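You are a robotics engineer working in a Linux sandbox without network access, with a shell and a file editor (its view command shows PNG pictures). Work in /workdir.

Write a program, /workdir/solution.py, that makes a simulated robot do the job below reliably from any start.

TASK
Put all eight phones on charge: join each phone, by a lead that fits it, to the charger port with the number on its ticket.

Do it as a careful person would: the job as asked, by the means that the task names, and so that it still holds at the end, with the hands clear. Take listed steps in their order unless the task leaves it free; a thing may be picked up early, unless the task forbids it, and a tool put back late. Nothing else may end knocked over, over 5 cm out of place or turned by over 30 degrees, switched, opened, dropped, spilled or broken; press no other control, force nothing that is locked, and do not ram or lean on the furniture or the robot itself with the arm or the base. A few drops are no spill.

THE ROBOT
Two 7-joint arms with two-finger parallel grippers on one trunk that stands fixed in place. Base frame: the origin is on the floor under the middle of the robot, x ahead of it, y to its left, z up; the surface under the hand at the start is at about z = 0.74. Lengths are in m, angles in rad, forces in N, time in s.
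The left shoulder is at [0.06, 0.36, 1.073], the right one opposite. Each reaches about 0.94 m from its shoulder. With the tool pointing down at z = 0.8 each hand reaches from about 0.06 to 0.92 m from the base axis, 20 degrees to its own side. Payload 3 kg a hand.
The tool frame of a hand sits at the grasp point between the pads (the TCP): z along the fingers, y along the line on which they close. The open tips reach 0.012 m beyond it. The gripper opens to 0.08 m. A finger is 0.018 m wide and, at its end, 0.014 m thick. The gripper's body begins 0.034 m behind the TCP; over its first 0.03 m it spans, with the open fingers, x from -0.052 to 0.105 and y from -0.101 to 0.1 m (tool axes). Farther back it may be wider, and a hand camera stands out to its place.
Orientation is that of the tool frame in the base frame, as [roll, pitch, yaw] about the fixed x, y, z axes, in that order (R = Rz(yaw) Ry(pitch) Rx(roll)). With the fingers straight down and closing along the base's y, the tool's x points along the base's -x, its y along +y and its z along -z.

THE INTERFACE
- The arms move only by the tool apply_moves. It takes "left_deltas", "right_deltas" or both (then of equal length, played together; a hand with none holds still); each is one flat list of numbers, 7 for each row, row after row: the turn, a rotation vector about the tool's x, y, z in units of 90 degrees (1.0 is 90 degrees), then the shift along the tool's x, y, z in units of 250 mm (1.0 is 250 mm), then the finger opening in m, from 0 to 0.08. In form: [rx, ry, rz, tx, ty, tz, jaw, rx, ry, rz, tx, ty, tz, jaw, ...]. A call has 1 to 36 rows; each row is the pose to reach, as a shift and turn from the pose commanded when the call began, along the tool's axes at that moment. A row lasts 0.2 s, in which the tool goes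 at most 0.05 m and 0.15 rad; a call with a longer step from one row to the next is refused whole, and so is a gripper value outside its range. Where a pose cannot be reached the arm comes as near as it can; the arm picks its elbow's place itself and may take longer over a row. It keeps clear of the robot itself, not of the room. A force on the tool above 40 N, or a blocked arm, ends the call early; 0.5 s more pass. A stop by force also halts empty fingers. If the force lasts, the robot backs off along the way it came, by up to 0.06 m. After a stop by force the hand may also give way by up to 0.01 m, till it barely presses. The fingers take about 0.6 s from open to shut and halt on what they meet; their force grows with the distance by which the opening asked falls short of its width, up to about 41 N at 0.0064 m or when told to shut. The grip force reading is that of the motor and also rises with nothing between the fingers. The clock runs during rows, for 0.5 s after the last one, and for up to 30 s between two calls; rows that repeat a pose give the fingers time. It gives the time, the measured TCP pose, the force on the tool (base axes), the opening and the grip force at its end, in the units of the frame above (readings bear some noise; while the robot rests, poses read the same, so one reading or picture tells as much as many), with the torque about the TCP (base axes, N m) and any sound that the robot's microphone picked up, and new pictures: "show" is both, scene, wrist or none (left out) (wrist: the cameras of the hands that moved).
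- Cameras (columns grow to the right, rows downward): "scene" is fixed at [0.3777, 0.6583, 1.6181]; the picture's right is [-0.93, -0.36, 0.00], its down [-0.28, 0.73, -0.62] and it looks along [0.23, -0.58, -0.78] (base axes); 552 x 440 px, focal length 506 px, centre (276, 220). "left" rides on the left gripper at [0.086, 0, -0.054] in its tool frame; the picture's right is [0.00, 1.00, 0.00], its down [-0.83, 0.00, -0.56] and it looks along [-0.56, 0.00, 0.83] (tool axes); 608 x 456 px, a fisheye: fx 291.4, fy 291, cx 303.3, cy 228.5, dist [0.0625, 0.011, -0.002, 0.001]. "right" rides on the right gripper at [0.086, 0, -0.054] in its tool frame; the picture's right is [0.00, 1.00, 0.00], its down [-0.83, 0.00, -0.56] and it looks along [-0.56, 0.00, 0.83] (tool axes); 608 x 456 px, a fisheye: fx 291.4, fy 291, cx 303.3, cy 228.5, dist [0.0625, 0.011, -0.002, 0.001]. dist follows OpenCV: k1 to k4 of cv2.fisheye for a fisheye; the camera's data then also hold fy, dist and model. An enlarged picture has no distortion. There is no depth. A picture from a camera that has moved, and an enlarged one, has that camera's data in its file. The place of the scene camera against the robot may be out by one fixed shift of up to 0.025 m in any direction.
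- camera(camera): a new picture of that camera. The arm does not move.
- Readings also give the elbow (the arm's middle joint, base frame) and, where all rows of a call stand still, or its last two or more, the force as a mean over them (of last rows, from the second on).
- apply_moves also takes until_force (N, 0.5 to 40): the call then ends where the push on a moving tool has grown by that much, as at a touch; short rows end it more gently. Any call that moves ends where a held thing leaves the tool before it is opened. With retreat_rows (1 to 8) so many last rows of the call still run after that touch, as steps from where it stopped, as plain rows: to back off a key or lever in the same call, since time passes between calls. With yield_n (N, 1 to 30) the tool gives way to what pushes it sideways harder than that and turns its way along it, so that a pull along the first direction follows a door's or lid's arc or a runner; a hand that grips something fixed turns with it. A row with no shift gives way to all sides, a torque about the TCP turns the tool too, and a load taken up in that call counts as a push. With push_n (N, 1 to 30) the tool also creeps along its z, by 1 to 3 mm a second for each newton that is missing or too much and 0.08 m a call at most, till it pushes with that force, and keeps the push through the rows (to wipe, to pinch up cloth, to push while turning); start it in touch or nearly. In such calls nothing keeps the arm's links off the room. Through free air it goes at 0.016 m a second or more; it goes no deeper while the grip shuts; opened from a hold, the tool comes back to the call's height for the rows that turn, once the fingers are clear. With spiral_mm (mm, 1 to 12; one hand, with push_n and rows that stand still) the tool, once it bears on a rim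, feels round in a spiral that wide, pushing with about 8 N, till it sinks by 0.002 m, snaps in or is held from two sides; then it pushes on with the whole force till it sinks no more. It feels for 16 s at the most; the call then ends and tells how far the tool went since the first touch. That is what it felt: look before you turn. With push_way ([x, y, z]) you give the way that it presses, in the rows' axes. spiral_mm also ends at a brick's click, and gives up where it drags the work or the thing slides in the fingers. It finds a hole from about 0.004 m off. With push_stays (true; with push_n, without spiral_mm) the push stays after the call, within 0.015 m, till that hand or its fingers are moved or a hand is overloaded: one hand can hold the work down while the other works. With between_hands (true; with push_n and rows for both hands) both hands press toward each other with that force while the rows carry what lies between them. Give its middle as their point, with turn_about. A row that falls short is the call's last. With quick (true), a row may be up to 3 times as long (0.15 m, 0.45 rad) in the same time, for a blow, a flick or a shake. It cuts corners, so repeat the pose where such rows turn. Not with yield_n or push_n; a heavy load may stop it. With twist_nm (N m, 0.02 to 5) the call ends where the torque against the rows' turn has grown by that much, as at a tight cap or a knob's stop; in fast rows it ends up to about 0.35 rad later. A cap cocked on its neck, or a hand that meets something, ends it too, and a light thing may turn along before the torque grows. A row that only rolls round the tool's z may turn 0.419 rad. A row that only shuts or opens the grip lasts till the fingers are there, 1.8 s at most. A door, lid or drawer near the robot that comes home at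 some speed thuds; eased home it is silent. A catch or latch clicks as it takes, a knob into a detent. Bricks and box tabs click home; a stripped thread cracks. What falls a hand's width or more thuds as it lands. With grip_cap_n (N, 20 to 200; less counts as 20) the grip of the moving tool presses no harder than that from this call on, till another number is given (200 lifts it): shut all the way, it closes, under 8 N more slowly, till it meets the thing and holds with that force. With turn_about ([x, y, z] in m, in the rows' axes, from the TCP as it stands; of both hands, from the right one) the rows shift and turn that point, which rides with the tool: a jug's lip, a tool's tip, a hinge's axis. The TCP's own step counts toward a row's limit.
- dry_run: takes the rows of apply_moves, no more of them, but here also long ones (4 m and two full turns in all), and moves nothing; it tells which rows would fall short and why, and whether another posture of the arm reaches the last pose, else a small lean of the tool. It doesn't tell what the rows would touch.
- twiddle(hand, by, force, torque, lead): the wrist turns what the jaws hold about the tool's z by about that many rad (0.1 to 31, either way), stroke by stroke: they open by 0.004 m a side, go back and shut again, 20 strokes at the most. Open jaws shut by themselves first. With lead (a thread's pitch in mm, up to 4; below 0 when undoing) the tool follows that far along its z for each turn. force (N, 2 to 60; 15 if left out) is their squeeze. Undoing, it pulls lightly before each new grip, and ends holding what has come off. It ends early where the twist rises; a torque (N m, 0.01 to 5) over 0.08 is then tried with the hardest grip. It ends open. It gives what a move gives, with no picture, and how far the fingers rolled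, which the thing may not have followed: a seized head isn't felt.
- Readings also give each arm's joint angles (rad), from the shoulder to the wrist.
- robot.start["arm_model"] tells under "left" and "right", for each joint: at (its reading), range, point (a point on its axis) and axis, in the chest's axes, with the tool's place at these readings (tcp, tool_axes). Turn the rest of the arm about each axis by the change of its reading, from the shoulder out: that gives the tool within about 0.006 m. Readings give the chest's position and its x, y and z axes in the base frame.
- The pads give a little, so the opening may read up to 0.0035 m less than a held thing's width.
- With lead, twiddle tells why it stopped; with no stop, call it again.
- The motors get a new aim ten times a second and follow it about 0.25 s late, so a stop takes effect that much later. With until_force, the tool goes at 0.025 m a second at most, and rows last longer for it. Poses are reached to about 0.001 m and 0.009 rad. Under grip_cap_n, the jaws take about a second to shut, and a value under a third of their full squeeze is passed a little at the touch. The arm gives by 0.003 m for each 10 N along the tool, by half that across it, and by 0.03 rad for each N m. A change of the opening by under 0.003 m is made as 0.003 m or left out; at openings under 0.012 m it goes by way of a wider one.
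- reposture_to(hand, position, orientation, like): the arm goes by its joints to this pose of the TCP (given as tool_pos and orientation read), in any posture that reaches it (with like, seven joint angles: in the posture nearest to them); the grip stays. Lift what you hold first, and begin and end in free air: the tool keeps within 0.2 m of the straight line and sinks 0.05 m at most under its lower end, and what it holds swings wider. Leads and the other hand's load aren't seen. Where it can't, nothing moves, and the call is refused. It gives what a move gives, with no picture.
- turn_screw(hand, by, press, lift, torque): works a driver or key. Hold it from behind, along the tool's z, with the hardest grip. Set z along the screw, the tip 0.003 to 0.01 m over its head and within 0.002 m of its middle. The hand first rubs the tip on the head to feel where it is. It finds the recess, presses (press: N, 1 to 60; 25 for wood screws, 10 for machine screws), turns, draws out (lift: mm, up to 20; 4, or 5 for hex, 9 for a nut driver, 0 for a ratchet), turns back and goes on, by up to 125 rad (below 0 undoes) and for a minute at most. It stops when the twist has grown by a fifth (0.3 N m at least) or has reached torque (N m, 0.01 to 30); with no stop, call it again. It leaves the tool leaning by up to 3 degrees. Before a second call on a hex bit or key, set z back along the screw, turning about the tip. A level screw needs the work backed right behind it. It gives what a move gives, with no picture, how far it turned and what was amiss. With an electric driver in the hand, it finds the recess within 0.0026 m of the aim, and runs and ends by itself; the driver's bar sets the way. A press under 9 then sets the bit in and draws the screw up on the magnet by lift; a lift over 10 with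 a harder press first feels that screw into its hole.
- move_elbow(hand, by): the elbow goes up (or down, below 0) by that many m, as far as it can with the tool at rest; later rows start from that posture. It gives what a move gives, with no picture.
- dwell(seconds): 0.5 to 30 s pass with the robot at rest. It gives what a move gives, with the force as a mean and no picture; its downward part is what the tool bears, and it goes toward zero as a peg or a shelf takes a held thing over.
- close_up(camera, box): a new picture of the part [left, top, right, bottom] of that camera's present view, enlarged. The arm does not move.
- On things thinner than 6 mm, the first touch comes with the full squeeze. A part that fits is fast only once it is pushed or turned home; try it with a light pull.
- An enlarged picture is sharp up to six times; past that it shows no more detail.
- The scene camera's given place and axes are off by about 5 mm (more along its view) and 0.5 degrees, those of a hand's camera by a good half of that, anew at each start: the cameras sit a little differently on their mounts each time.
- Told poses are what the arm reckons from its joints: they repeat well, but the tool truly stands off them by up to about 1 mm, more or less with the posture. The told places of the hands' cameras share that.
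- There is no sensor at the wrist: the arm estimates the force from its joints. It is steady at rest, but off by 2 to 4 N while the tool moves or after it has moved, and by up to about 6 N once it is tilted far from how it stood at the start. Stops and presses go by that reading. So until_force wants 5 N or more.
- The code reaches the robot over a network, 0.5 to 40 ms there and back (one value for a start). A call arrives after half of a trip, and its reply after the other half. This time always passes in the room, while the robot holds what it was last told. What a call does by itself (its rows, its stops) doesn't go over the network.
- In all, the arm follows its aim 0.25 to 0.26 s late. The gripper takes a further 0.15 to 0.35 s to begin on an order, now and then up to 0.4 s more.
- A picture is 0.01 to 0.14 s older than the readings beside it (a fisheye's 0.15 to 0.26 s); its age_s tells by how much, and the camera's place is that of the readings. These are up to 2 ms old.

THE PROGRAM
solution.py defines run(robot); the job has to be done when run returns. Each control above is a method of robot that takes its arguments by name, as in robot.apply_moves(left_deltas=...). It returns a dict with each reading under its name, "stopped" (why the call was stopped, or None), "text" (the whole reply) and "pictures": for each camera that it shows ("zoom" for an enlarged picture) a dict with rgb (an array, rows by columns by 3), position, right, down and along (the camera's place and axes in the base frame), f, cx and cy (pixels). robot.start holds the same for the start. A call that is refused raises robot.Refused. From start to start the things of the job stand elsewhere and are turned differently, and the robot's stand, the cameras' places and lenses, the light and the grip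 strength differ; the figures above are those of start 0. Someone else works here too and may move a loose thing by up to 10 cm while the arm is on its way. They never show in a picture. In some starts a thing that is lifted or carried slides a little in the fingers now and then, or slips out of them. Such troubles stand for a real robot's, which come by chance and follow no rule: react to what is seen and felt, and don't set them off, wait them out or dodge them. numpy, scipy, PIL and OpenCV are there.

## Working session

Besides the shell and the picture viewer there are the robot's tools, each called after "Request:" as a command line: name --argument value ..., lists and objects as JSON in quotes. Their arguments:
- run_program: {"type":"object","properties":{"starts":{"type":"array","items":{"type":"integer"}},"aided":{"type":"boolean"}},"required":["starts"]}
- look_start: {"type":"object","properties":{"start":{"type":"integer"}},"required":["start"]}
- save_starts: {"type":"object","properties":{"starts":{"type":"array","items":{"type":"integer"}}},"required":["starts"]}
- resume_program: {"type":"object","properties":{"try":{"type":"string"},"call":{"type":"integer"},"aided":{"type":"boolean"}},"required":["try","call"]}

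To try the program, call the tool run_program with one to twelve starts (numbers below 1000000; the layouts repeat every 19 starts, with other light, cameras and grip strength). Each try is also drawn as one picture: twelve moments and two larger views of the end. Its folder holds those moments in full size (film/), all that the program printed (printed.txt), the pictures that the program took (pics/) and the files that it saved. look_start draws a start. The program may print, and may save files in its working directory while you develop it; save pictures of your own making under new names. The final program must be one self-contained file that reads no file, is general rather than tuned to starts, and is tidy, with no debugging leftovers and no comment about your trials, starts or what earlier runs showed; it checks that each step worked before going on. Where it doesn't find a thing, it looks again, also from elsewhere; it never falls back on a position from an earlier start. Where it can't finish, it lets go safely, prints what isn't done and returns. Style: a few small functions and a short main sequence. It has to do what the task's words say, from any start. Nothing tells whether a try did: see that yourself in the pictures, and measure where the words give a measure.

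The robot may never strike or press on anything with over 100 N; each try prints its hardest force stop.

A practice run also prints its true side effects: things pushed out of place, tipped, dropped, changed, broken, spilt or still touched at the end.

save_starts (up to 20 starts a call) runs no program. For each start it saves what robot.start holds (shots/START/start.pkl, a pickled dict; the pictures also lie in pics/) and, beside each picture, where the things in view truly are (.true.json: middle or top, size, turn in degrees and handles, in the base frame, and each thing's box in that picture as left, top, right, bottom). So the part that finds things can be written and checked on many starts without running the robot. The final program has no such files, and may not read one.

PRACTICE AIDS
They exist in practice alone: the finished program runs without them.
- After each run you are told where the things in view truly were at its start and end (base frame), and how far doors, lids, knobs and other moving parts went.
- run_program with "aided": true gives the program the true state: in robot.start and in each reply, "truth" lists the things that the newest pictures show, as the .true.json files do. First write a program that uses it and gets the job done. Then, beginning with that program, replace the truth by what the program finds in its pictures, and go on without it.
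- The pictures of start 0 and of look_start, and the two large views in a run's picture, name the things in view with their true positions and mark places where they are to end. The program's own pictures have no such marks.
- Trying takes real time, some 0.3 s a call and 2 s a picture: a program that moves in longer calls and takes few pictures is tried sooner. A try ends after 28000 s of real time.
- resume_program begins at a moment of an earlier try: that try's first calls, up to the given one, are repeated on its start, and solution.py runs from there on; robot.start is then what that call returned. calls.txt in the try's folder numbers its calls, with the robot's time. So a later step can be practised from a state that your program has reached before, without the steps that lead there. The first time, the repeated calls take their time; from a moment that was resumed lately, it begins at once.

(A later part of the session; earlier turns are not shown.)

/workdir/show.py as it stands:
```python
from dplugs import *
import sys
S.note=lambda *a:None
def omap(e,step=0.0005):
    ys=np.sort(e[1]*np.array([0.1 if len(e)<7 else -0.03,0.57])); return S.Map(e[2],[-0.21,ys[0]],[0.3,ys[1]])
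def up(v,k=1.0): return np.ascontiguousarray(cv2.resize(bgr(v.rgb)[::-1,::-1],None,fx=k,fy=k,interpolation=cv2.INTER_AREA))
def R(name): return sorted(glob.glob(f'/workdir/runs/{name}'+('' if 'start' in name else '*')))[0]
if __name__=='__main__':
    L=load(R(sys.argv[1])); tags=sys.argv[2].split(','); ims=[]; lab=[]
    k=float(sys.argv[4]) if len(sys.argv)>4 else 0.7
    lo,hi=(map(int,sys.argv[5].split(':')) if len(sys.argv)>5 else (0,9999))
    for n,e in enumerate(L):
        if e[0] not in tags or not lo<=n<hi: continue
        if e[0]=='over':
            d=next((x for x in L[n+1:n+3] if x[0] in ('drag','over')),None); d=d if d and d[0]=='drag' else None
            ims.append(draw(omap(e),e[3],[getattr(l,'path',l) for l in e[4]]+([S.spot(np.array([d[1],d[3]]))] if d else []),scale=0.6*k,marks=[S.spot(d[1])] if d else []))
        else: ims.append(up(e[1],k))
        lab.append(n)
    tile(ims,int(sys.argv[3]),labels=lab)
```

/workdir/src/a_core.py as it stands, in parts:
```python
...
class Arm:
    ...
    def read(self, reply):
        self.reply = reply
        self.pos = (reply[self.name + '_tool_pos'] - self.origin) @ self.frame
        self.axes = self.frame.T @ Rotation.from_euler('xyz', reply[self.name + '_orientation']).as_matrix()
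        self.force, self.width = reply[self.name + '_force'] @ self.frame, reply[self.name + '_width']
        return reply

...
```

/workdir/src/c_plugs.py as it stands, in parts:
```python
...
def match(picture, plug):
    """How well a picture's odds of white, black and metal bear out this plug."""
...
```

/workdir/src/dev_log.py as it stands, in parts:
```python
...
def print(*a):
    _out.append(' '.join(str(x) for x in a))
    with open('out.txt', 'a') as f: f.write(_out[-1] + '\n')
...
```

```bash
cd /workdir; cat src/b_rack.py src/b_ticket.py; cat lg.py dtag.py
```

```text
# ---------------------------------------------------------------- the rack

# Rack frame: origin on the table under the middle of the lower row of phone ports, x into the ports.
SLOTS = np.array([[x, y, z] for x, z in ((0.0, 0.024), (0.1, 0.074)) for y in (0.132, 0.044, -0.044, -0.132)])
TICKET_AT = np.array([0.0365, 0.0, 0.0115])     # from a slot's floor under the port
PORT_HEIGHTS = {'C': 0.0053, 'round': 0.0077}   # over a slot's floor
PLAIN = 0.6                                     # how plainly an empty port shows at least
PORT_SIZES = {'C': (0.0099, 0.0037), 'round': (0.0069, 0.0069), 'A': (0.0127, 0.0052)}
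CHARGER_PORTS = np.array([[0.222, 0.112 - 0.032 * i, 0.136] for i in range(8)])
Ticket = namedtuple('Ticket', 'number middle face')
DIGITS = """
..###..  .#####.  .#####.  ...###.  .#####.  ..####.  #######  .#####.
#####..  ###.###  ###.###  ...###.  ###....  .##.###  ....###  ###.###
#..##..  ##...##  .#...##  ..####.  ##.....  ##.....  ....##.  ##...##
...##..  ....###  ....##.  .##.##.  ######.  ##.##..  ....##.  .##.##.
...##..  ...###.  ..####.  .#..##.  ###.###  #######  ...##..  .#####.
...##..  ..###..  .....##  ##..##.  .....##  ##...##  ..##...  ##...##
...##..  .##....  ##...##  #######  .....##  ##...##  ..##...  ##...##
..###..  #######  ###.###  ....##.  ###.###  .##.###  ..##...  ###.###
#######  #######  .#####.  ....##.  .#####.  ..####.  .###...  .#####.
"""


def ticket_colour(rgb):
    """High on the pale yellow of a ticket."""
    pale = np.minimum(rgb[..., 0], rgb[..., 1])
    return pale * np.clip((pale - rgb[..., 2]) / (0.12 * pale + 1) + 0.3, 0.2, 1) * np.clip(rgb[..., 2] / (0.5 * pale + 1), 0, 1)


def find_rack(view):
    """The rack's origin and yaw, roughly, from the two rows of tickets; None if they don't show."""
    step = 0.003
    xs, ys = np.arange(0.2, 0.95, step), np.arange(-0.55, 0.55, step)
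    tickets = SLOTS + TICKET_AT
    maps = {}
    for z in set(tickets[:, 2]):
        grid = plane([0, 0, TABLE_Z + z], [1, 0, 0], [0, 1, 0], xs, ys)
        colour = ticket_colour(view.sample(grid)) * view.sees(grid)
        maps[z] = np.sqrt(np.maximum(cv2.blur(colour, (13, 13)) - cv2.blur(colour, (21, 21)), 0))
    best = (0, None, None)
    for yaw in span(0.3, 0.03):
        total = sum(ndimage.shift(maps[z], -(turn(yaw) @ [x, y, 0])[:2] / step, order=0) for x, y, z in tickets)
        if total.max() > best[0]:
            row, col = peak(total)
            best = (total.max(), np.array([xs[0] + row * step, ys[0] + col * step, TABLE_Z]), yaw)
    return best


def ticket_corners(view, middle):
    """The corners of the ticket near middle, on the level of middle; None if it isn't plainly seen."""
    step = 0.0005
    grid = plane(middle, [1, 0, 0], [0, 1, 0], span(0.04, step), span(0.04, step))
    colour = ticket_colour(view.sample(grid))
    paper = colour > 0.6 * np.percentile(colour[50:110, 50:110], 80)
    labels, _ = ndimage.label(ndimage.binary_opening(ndimage.binary_fill_holes(paper), iterations=5))
    if not labels[80, 80]:
        return None
    box = cv2.boxPoints(cv2.minAreaRect(np.argwhere(labels == labels[80, 80]).astype(np.float32)))
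    lines, offsets = [], span(4, 0.25)
    for a, b in zip(box, np.roll(box, -1, 0)):
        out = np.array([b[1] - a[1], a[0] - b[0]]) / np.linalg.norm(b - a)
        out *= np.sign(out @ (a - box.mean(0)))
        strip = plane(a, b - a, out, np.linspace(0.1, 0.9, 30), offsets)
        drop = -np.gradient(ndimage.map_coordinates(colour, strip.transpose(2, 0, 1), order=1), axis=1)
        drop = np.maximum(drop - 0.4 * drop.max(1, keepdims=True), 0) + 1e-9
        edge = strip[:, len(offsets) // 2] + np.outer(drop @ offsets / drop.sum(1), out)
        dx, dy, x, y = cv2.fitLine(edge.astype(np.float32), cv2.DIST_HUBER, 0.3, 0.01, 0.01).ravel()
        lines.append([-dy, dx, dy * x - dx * y])
    crossings = np.cross(lines, np.roll(lines, -1, 0))
    local = (crossings[:, :2] / crossings[:, 2:] - 80) * step
    local = local[np.argsort(np.arctan2(*(local - local.mean(0)).T[::-1]))]
    corners = middle + np.c_[local, np.zeros(4)]
    sides = np.linalg.norm(local - np.roll(local, 1, 0), axis=1)
    return corners if np.all(abs(sides - 0.0415) < 0.004) and view.sees(corners, 3).all() else None


def fit_mounts(sightings):
    """Both cameras' mount errors and the tickets' corners, from (hand, view, ticket, corners) sightings."""
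    hand, ticket = (np.array([s[i] for s in sightings]) for i in (0, 2))
    pos, axes = np.array([s[1].told_pos for s in sightings]), np.array([s[1].told_axes for s in sightings])
    rays = np.array([(s[3] - s[1].pos) @ s[1].axes for s in sightings])
    rays /= np.linalg.norm(rays, axis=2, keepdims=True)

    def misses(x):
        errors, corners = x[:12].reshape(2, 6), x[12:].reshape(8, 4, 3)
        local = (corners[ticket] - pos[:, None]) @ axes - errors[hand, None, :3]
        local = local @ Rotation.from_rotvec(errors[:, 3:]).as_matrix()[hand]
        return np.r_[np.cross(rays, local).ravel(), 0.03 * x[:12]]

    guess = [np.median([s[3] for s in sightings if s[2] == i], axis=0) for i in range(8)]
    fit = least_squares(misses, np.r_[np.zeros(12), np.ravel(guess)], loss='soft_l1', f_scale=0.0002, x_scale=0.001)
    return fit.x[:12].reshape(2, 6), fit.x[12:].reshape(8, 4, 3)


def glyph(ink):
    """The largest mark in a picture, cut out and scaled for comparing."""
    labels, _ = ndimage.label(ink)
    rows, cols = np.nonzero(labels == np.argmax(np.bincount(labels[labels > 0])))
    mark = np.float32(ink[rows.min():rows.max() + 1, cols.min():cols.max() + 1])
    mark = cv2.GaussianBlur(cv2.resize(mark, (16, 24), interpolation=cv2.INTER_AREA), (0, 0), 1.0)
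    return ((mark - mark.mean()) / np.linalg.norm(mark - mark.mean())).ravel()


def ticket_glyph(view, corners):
    up, left = (corners[1] + corners[2]) / 2 - corners.mean(0), (corners[2] + corners[3]) / 2 - corners.mean(0)
    grey = view.sample(plane(corners.mean(0), -up, -left, np.linspace(-0.55, 0.92, 74), span(0.7, 0.02))).mean(-1)
    return glyph(grey < np.mean(np.percentile(grey, [5, 90])))


def read_tickets(glyphs):
    """The numbers 1 to 8, shared out among the tickets' glyphs by their likeness."""
    drawn = np.array([[c == '#' for c in row] for row in DIGITS.split()]).reshape(9, 8, 7)
    digits = [glyph(np.kron(drawn[:, n], np.ones((4, 4))) > 0) for n in range(8)]
    return linear_sum_assignment(np.array(glyphs) @ np.array(digits).T, maximize=True)[1] + 1


def find_port(view, guess, name):
    """The middle of a port of this kind near guess, by its bright rim, and how plainly it shows."""
    step, within, (width, height) = 0.0001, 0.0025, PORT_SIZES[name]
    face = np.log(view.sample(plane(guess, UP, [0, 1, 0], *[span(0.009 + within, step)] * 2)).min(-1) + 15)
    y, z = np.meshgrid(span(0.009, step), span(0.009, step))
    beside, above = abs(y) - width / 2, abs(z) - height / 2
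    outside = np.hypot(y, z) - width / 2 if name == 'round' else np.maximum(beside, above)
    score = 1
    for side in ((beside > above) & (y > 0), (beside > above) & (y < 0), (beside <= above) & (z > 0), (beside <= above) & (z < 0)):
        bands = [np.float32(side * np.exp(-0.5 * ((outside - at) / 0.00018) ** 2)) for at in (-0.0004, 0.0003, 0.001)]
        inner, rim, outer = (cv2.matchTemplate(face, band / band.sum(), cv2.TM_CCORR) for band in bands)
        score = score * (np.maximum(rim - inner, 0) + np.maximum(rim - outer, 0)) ** 0.25
    row, col = peak(score) * step - within
    return guess + [0, col, row], score.max()


def park(arm):
    """Take the hand up and out to its own side."""
    place = ([0.42, arm.side * 0.45, 1.1] - arm.origin) @ arm.frame
    arm.rise(place[2] - 0.1)
    arm.move(place, arm.frame.T @ tool_axes())


def locate_rack(arms):
    """Find the rack from above and make it the arms' frame."""
    left, right = arms
    park(right)
    for x, y, z in ((0.48, 0.0, 1.12), (0.42, 0.08, 1.2), (0.54, -0.05, 1.2)):
        left.move(np.array([x, y, z]), tool_axes(0, -0.15), rest=1)
        score, origin, yaw = find_rack(left.look([[0.33, 0.32, 0.78], [0.33, -0.38, 0.78], [0.8, 0.32, 0.8], [0.8, -0.38, 0.8]]))
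        if score > 30:
            for arm in arms:
                arm.use_frame(origin, turn(yaw))
            return
    raise Failed('the rack of phones was not found')


def sight_tickets(arm):
    """Look at the tickets from several sides; gives (hand, view, ticket, corners) for each one plainly seen."""
    sightings = []
    for x, y, z, yaw, pitch, roll in ((0.08, 0.04, 0.24, 0, 0, 0), (0.06, 0.04, 0.22, -1.1, 0, 0), (0.06, 0.04, 0.22, 0, 0, 0.35),
                                      (0.06, 0, 0.22, 1, 0, 0), (0.03, 0.1, 0.17, 0, 0.2, 0), (0.06, 0.1, 0.2, 0, -0.25, -0.3)):
        arm.move(np.array([x, arm.side * y, z]), tool_axes(arm.side * yaw, pitch, arm.side * roll), rest=2)
        view = arm.look(SLOTS + TICKET_AT, 0.03)
        for ticket, middle in enumerate(SLOTS + TICKET_AT):
            corners = ticket_corners(view, middle)
            if corners is not None:
                sightings.append((int(arm.side < 0), view, ticket, corners))
    park(arm)
    return sightings


def calibrate(arms):
    """Set both cameras and the rack's frame right by the tickets; gives each slot's ticket."""
    sightings = sight_tickets(arms[0]) + sight_tickets(arms[1])
    if len({ticket for _, _, ticket, _ in sightings}) < 8:
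        raise Failed('not all eight tickets were seen')
    errors, corners = fit_mounts(sightings)
    middles = corners.mean(1)
    skew = np.polyfit(middles[:, 1], (middles - SLOTS)[:, 0], 1)[0]
    offset = (middles - (SLOTS + TICKET_AT) @ turn(-skew).T).mean(0) * [1, 1, 0]
    for arm, error in zip(arms, errors):
        arm.mount_error = error
        arm.use_frame(arm.origin + arm.frame @ offset, arm.frame @ turn(-skew))
    looks = [[(view, seen) for _, view, i, seen in sightings if i == ticket] for ticket in range(8)]
    numbers = read_tickets([np.mean([ticket_glyph(*look) for look in own], axis=0) for own in looks])
    faces = [np.median([ticket_face(view, seen.mean(0)) for view, seen in own], axis=0) for own in looks]
    return list(map(Ticket, numbers.tolist(), (middles - offset) @ turn(-skew), faces))


def sharpened(grey, sigma):
    """A picture without its glare and shade."""
    return grey - cv2.GaussianBlur(grey, (0, 0), sigma)


def ticket_face(view, pose):
    """How a ticket with this pose (middle, yaw, pitch, roll) looks from straight above."""
    return sharpened(view.sample(plane(pose[:3], *turn(*pose[3:]).T[:2], *[span(0.025, 0.001)] * 2))[..., 1], 8)


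def likeness(views, face, pose):
    """Up to 1: how plainly pictures show a ticket with this face at this pose."""
    return np.mean([np.sum(seen * face) / (np.linalg.norm(seen) * np.linalg.norm(face) + 1)
                    for seen in (ticket_face(view, pose) for view in views)])


def find_ticket(views, face, side, others):
    """The likeness and pose of the ticket with this face, on one side of the rack and away from the others' places."""
    step, starts, units = 0.002, [], np.array([0.002, 0.002, 0.004, 0.08, 0.15, 0.15])
    faces = {yaw: cv2.resize(ndimage.rotate(face, np.degrees(yaw), reshape=False), (25, 25), interpolation=cv2.INTER_AREA)
             for yaw in np.arange(-18, 18) * np.pi / 18}
    for z in np.arange(0.01, 0.11, 0.005):
        grid = plane([0.05, 0.11 * side, z], [1, 0, 0], [0, 1, 0], *[span(0.156, step)] * 2)
        maps, middles = [sharpened(view.sample(grid)[..., 1], 4) * view.sees(grid) for view in views], grid[12:-12, 12:-12]
        free = np.all([np.linalg.norm(middles - other, axis=-1) > 0.012 for other in others], axis=0)
        for yaw, turned in faces.items():
            score = free * sum(cv2.matchTemplate(layer, turned, cv2.TM_CCOEFF_NORMED) for layer in maps)
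            starts.append((score.max(), [*middles.reshape(-1, 3)[score.argmax()], yaw, 0, 0]))
    poses = [start + units * minimize(lambda x: -likeness(views, face, start + x * units), np.zeros(6), method='Nelder-Mead',
                                      options={'initial_simplex': np.eye(7, 6) - 1 / 7, 'xatol': 0.02, 'fatol': 9}).x
             for _, start in sorted(starts)[-8:]]
    return max(((likeness(views, face, pose) * (np.linalg.norm(others - pose[:3], axis=1).min() > 0.008), pose) for pose in poses),
               key=lambda find: find[0])
import sys,re,glob
# compact log: one line per step
for r in sys.argv[1:]:
  for d in sorted(glob.glob(f'/workdir/runs/{r}'+('' if 'start' in r else '_*'))):
    print('#####',d.split('/')[-1]); line=''
    for l in open(d+'/out.txt'):
        l=l.strip(); m=re.match(r'(#\d+) leads (\d+) (\[.*\]) (\d+)',l)
        if m:
            print(line); line=f"{m[1]} t{m[2]} "+','.join(re.findall(r"'([^']*)'",m[3]))
        elif l.startswith(('phone','choices','down','check','seated')): 
            if l.startswith('down') and 'True' in l: line+=' dn'+re.findall(r'-?[\d.]+',l)[2]
        elif l.startswith('way'):
            m=re.search(r'\] \d+ \[ ?(\S+) +(\S+) .*\] (\S+)',l); line+=' '+l.split()[1].upper()+(f'({float(m[1]):.2f},{float(m[2]):.2f},{m[3]})' if m else '')
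        elif l.startswith('close'):
            m=re.search(r'hd (\S+) yaw (\S+) roll (\S+) pitch (\S+) low (\S+) score (\S+)',l); sk=float(m[2])-float(m[1])
            line+=f' {l.split()[1][0]}'+(f' sk{sk:.1f}' if abs(sk)>.06 else '')+(f' r{m[3]}' if abs(float(m[3]))>.06 else '')+(f' p{m[4]}' if abs(float(m[4]))>.06 else '')+(f' low{m[5]}' if abs(float(m[5]))>1.3 else '')+(f' s{m[6]}' if float(m[6])<.6 else '')
        elif l.startswith('width'): line+=' w'+l.split()[1]
        elif ' port ' in l and l.startswith('#'): line+=' '+l.split()[0]+(' L'+l.split('lift ')[1].split()[0] if 'lift' in l else '')+(' y'+l.split('aside ')[1].split()[0]+('' if float(l.split('score ')[1].split()[0])>.3 else '?') if 'aside' in l else '')
        elif l.startswith('hang'): line+=' h'+l[6:-2]
        elif l.startswith('push'):
            dd=re.findall(r'\[([^\]]*)\]',l)[0].split()[0]
            if l.split()[1]=='9': line+=' s'+dd
            elif 'snap' not in l: line+=' NO'+l.split()[1]+':'+dd
        elif l=='shake': line+=' SHAKE'
        elif l.startswith('touch'): line+=' SWEEP'
        elif l.startswith('swept'): pass
        elif l.startswith('dragged'): line+=' STOP'+l.split()[2] if 'True' in l else ''
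        elif l.startswith('drag'):
            v=[complex(a.replace(' ','')) for a in re.findall(r'-?[\d.]+ *[+-][\d.]+ *j',l)]; line+=f' c{v[0].real:.0f} {v[1].real:.2f},{v[1].imag:.2f}>{v[3].real:.2f},{v[3].imag:.2f}'
        elif l.startswith('cable'): line+=' cw'+str(round(float(l.split()[2])*1e3,1))
        elif l.startswith('== in'): line+=' IN'+''.join(l.split()[2:4])
        elif l.startswith('helper width'): line+=' hw'+l.split()[2]
        elif l.startswith('helper'): line+=' H'+('!'+l[7:l.index(']')+1] if 'True' in l else '')
        elif l.startswith('turned'): pass
        elif l.startswith('glance'):
            v=[float(a) for a in re.findall(r'-?[\d.]+',l)]
            if min(v)<.5: line+=' GL%.2f'%min(v)
        elif l.startswith('tickets'):
            v=[float(a) for a in re.findall(r'-?[\d.]+',l[:l.index(']')])]
            if min(v)<.55: line+='\n   '+l.replace('array','')[:200]
        elif l.startswith('seats'): line+='\n   '+' '.join(w for w in l.split() if 'A:' not in w or float(w.split(':')[1])<.6).replace('0.','.')
        elif l.startswith('at plug'): line+=(' pw%.1f'%(1e3*float(l.split()[2])) if '[' not in l else '')
        elif l.startswith('press'): line+=' pr'+l.split()[3]
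        elif l.startswith('regripped'): line+=' rw'+l.split()[1]
        elif l.startswith('put'): line+=' put'
        else: line+=' | '+l.replace('; looking again','').replace('the fingers did not close on','no grip on')[:110]
    print(line)
from show import *
# dtag.py RUN tags cols scale [lo:hi]
ims=[];lab=[]
lo,hi=(map(int,sys.argv[5].split(':')) if len(sys.argv)>5 else (0,9999))
for r in sorted(glob.glob('/workdir/runs/'+sys.argv[1]+'*')):
  for n,e in enumerate(load(r)):
    if e[0] in sys.argv[2].split(',') and lo<=n<hi:
        ims.append(up(e[1],float(sys.argv[4]))); lab.append(f'{r[-2:]}:{n} {e[0]}'+(' %.2f %.1f'%(e[3],e[4]*1e3) if e[0]=='gap' else ''))
tile(ims,int(sys.argv[3]),labels=lab)
```

```bash
cd /workdir; cat > dport.py <<'E'
import sys,re,glob
rows=[]
for r in sys.argv[1:]:
  for d in sorted(glob.glob(f'/workdir/runs/{r}_*')):
    L=open(d+'/out.txt').read().splitlines(); cur=None
    for l in L:
        m=re.match(r'(#\d+) port lift (\S+) aside (\S+) score (\S+) (\S+)',l)
        if m:
            cur=dict(run=d[-11:],n=m[1],lift=float(m[2]),aside=float(m[3]),score=float(m[4]),w=float(m[5]),p=[],sw=False,snap=False); rows.append(cur)
        elif l.startswith('touch') and cur: cur['sw']=True
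        elif l.startswith('push') and cur:
            cur['p'].append(float(re.findall(r'\[([^\]]*)\]',l)[0].split()[0])); cur['snap']|='snap' in l
for r in rows:
    if r['w']<0.0135 and (not r['snap'] or r['score']<0.75 or r['sw'] or (r['p'] and r['p'][0]<0.5)): print(r['run'],r['n'],'w%.1f'%(r['w']*1e3),'L',r['lift'],'y',r['aside'],'sc',r['score'],r['p'],'SW'*r['sw'],'snap'*r['snap'])
import numpy as np
ok=[r for r in rows if r['w']<0.0135 and r['snap']]
print(len(ok),'ok; score pct',np.percentile([r['score'] for r in ok],[0,5,10,25,50,90]),'first push',np.percentile([r['p'][0] for r in ok],[0,5,10,25,50,90]))
ok=[r for r in rows if r['w']>=0.0135 and r['snap']]
print(len(ok),'A ok; first push',np.percentile([r['p'][0] for r in ok],[0,5,10,25,50,90]), [(r['run'],r['n'],r['p']) for r in rows if r['w']>=0.0135 and not r['snap']])
E
python dport.py 053 068; grep -n LEAD_LENGTH src/d_leads.py | head -2
```

```text
053_start41 #24 w8.6 L -2.6 y -1.4 sc 0.72 [4.7, 11.4]  snap
053_start41 #81 w11.3 L -1.2 y -1.4 sc 0.53 [1.1, 7.0]  snap
053_start41 #92 w11.1 L 2.0 y -1.3 sc 0.5 [-2.5, -2.2]  
053_start41 #94 w11.1 L 3.2 y -1.3 sc 0.3 []  
053_start41 #97 w11.1 L 0.8 y -0.5 sc 0.31 [-3.5, -1.1]  
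053_start41 #99 w11.1 L 0.8 y -1.3 sc 0.37 [2.2, 5.9, 7.6] SW snap
053_start42 #15 w11.9 L 1.1 y 1.3 sc 0.56 [3.0, 9.7]  snap
053_start42 #98 w11.1 L -2.2 y 1.1 sc 0.69 [4.3, 9.5]  snap
053_start42 #122 w11.9 L 2.4 y 1.5 sc 1.24 [1.4, 10.1, 16.5]  
053_start42 #124 w8.4 L 0.8 y 1.2 sc 1.1 []  
053_start42 #125 w8.4 L 3.4 y 1.2 sc 1.29 []  
053_start42 #150 w10.8 L -2.0 y -1.0 sc 0.33 [2.7, 3.0, 3.6]  
053_start42 #152 w10.8 L -0.4 y 1.3 sc 0.44 [5.8, 10.1] SW snap
053_start43 #26 w8.6 L 1.2 y -0.1 sc 0.51 [1.3, 6.5]  snap
053_start43 #41 w10.6 L 0.8 y -0.2 sc 0.81 [-2.0, 3.3]  snap
053_start43 #64 w10.9 L -0.2 y -0.2 sc 1.17 [0.1, 6.0]  snap
053_start43 #91 w10.9 L 0.8 y -0.1 sc 0.72 [2.5, 6.8]  snap
053_start43 #102 w10.9 L 0.8 y -0.2 sc 0.68 [2.0, 6.1]  snap
053_start43 #119 w11.2 L -0.1 y 0.1 sc 0.6 [4.8, 10.7]  snap
053_start44 #15 w12.2 L -0.8 y 1.3 sc 0.49 [3.4, 9.5]  snap
053_start44 #25 w11.2 L 3.2 y 1.1 sc 0.75 []  
053_start44 #66 w10.9 L -1.8 y 0.7 sc 0.67 [1.6, 9.2]  snap
053_start44 #75 w10.9 L -3.2 y 0.8 sc 0.72 []  
053_start44 #78 w11.2 L -4.2 y 0.6 sc 0.72 [3.7, 10.1]  snap
053_start44 #106 w11.2 L -2.6 y 0.8 sc 0.33 [3.3, 8.9]  snap
053_start51 #19 w11.2 L -0.2 y -0.5 sc 0.9 [-0.1, 6.1]  snap
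053_start51 #57 w8.8 L 0.4 y -0.6 sc 0.1 [-0.6, 18.9]  
053_start51 #59 w8.8 L 0.6 y -0.5 sc 0.08 []  
053_start51 #61 w8.8 L 0.4 y -0.7 sc 0.2 [15.8, 15.8] SW 
053_start51 #64 w8.8 L 0.2 y -0.6 sc 0.23 []  
053_start51 #66 w8.8 L 0.6 y -0.8 sc 0.19 [15.6, 15.7] SW 
053_start51 #69 w8.8 L 1.2 y -0.5 sc 0.13 []  
053_start51 #73 w8.8 L 1.2 y -0.7 sc 0.11 [15.3, 15.4]  
053_start51 #75 w8.8 L 1.4 y -0.5 sc 0.12 []  
053_start51 #77 w8.8 L 0.8 y -0.3 sc 0.09 [15.4, 15.4] SW 
053_start51 #80 w8.8 L 0.8 y -0.9 sc 0.07 []  
053_start51 #127 w10.9 L 1.2 y 0.1 sc 0.68 [1.2, 5.9]  snap
053_start51 #140 w8.8 L -0.4 y 0.5 sc 1.13 [0.1, 8.2]  snap
053_start58 #93 w8.4 L 0.6 y 0.9 sc 0.48 [4.3, 8.3]  snap
053_start58 #114 w11.2 L 3.4 y 0.4 sc 0.64 [0.4, 5.8]  snap
068_start45 #29 w11.4 L -0.6 y -0.7 sc 0.71 [4.1, 8.7]  snap
068_start45 #115 w11.0 L 0.2 y -0.3 sc 0.56 [1.7, 6.9]  snap
068_start45 #129 w11.0 L 0.0 y -0.7 sc 0.65 [1.2, 7.0]  snap
068_start45 #146 w11.6 L 0.1 y -0.4 sc 0.54 [6.0, 9.9]  snap
068_start46 #56 w11.0 L 0.0 y 0.1 sc 0.48 [4.5, 6.3, 6.6]  
068_start46 #58 w11.0 L 0.4 y 0.6 sc 0.83 [5.5, 6.8, 13.4] SW 
068_start46 #61 w11.0 L -3.4 y 2.1 sc 0.33 []  
068_start46 #62 w11.0 L -2.6 y 0.6 sc 0.06 [9.9, 12.8] SW 
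068_start46 #65 w11.0 L 0.2 y 0.8 sc 1.0 []  
068_start46 #87 w11.0 L -1.8 y 0.5 sc 0.64 [3.2, 8.4, 8.6]  
068_start46 #89 w11.0 L -0.8 y 0.7 sc 0.29 [9.3, 10.6] SW snap
068_start46 #158 w11.0 L -5.6 y -0.5 sc 0.79 []  
068_start46 #161 w11.0 L -3.0 y -0.1 sc 0.81 [8.9, 11.0]  
068_start46 #163 w11.0 L -3.0 y -0.2 sc 0.79 []  
068_start46 #164 w11.0 L -3.6 y -0.1 sc 0.81 []  
068_start46 #167 w11.0 L -3.2 y -0.2 sc 0.81 [8.3, 10.9]  
068_start46 #169 w11.0 L -2.6 y -0.4 sc 0.8 []  
068_start46 #170 w11.0 L -3.2 y -0.3 sc 0.82 []  
068_start46 #200 w11.0 L -1.2 y -0.1 sc 0.37 [1.6, 9.8]  snap
068_start46 #214 w8.7 L -6.6 y -0.3 sc 1.04 []  
068_start46 #219 w8.7 L -2.4 y -0.3 sc 1.19 [0.8, 0.8]  
068_start46 #221 w8.7 L -2.6 y -0.3 sc 1.23 [5.5, 10.0] SW snap
068_start47 #29 w8.9 L -0.8 y 0.6 sc 0.64 [4.6, 9.9]  snap
068_start47 #116 w11.3 L -0.4 y 0.1 sc 0.68 [5.1, 9.2]  snap
068_start47 #129 w11.3 L 0.0 y -0.1 sc 0.48 [0.4, 1.5]  
068_start47 #131 w11.3 L -0.2 y -0.0 sc 0.66 [6.6, 9.3] SW snap
068_start48 #58 w11.1 L 1.0 y 0.2 sc 0.85 [-2.2, 6.3, 11.3]  
068_start48 #60 w11.1 L 1.6 y 0.3 sc 0.25 []  
068_start48 #106 w11.1 L -1.2 y 0.4 sc 0.54 [3.1, 7.9]  snap
068_start48 #120 w10.8 L 0.0 y 0.0 sc 0.74 [4.1, 8.4]  snap
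068_start49 #17 w10.8 L -2.2 y 0.6 sc 0.93 [0.1, 3.8, 6.3]  
068_start49 #19 w10.8 L -0.2 y 1.4 sc 0.79 [4.0, 9.1] SW snap
068_start49 #31 w8.7 L 0.4 y 0.8 sc 0.6 [4.4, 9.5]  snap
068_start49 #102 w11.1 L -2.8 y 0.4 sc 0.93 [1.6, 2.0]  
068_start49 #104 w10.8 L -2.2 y 0.6 sc 0.89 [2.5, 9.0] SW snap
068_start49 #121 w11.1 L 1.4 y 0.5 sc 0.33 [4.6, 8.5]  snap
068_start50 #251 w10.8 L -1.0 y 0.2 sc 0.36 [6.1, 9.4]  snap
94 ok; score pct [0.29  0.37  0.516 0.68  0.835 1.13 ] first push [-2.     0.465  1.1    1.725  3.3    5.94 ]
103 A ok; first push [-1.2   1.22  1.82  2.65  3.3   4.7 ] [('053_start51', '#51', [-1.4, -0.4]), ('053_start51', '#109', [-0.6, 1.6]), ('068_start50', '#141', [2.4, 4.0, 5.7]), ('068_start50', '#143', [])]
4:LEAD_LENGTH, STRIDE = 0.434, 0.005
33:        while len(fronts) * STRIDE < 0.8 * LEAD_LENGTH:
```

```bash
cd /workdir; cat rv.py; python rv.py 068 48 49
```

```text
from show import *
ims=[];lab=[]
for r in sorted(glob.glob(f'/workdir/runs/{sys.argv[1]}*')):
    if len(sys.argv)>2 and r.split('start')[1] not in sys.argv[2:]: continue
    if not os.path.exists(r+'/log.pkl'): continue
    vs=[(n,e) for n,e in enumerate(load(r)) if e[0]=='rackview']
    for n,e in vs[1:] if len(vs)>2 else vs: ims.append(up(e[1],0.8)); lab.append(f"{r.split('start')[1]}:{n}")
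tile(ims,4,labels=lab)
```

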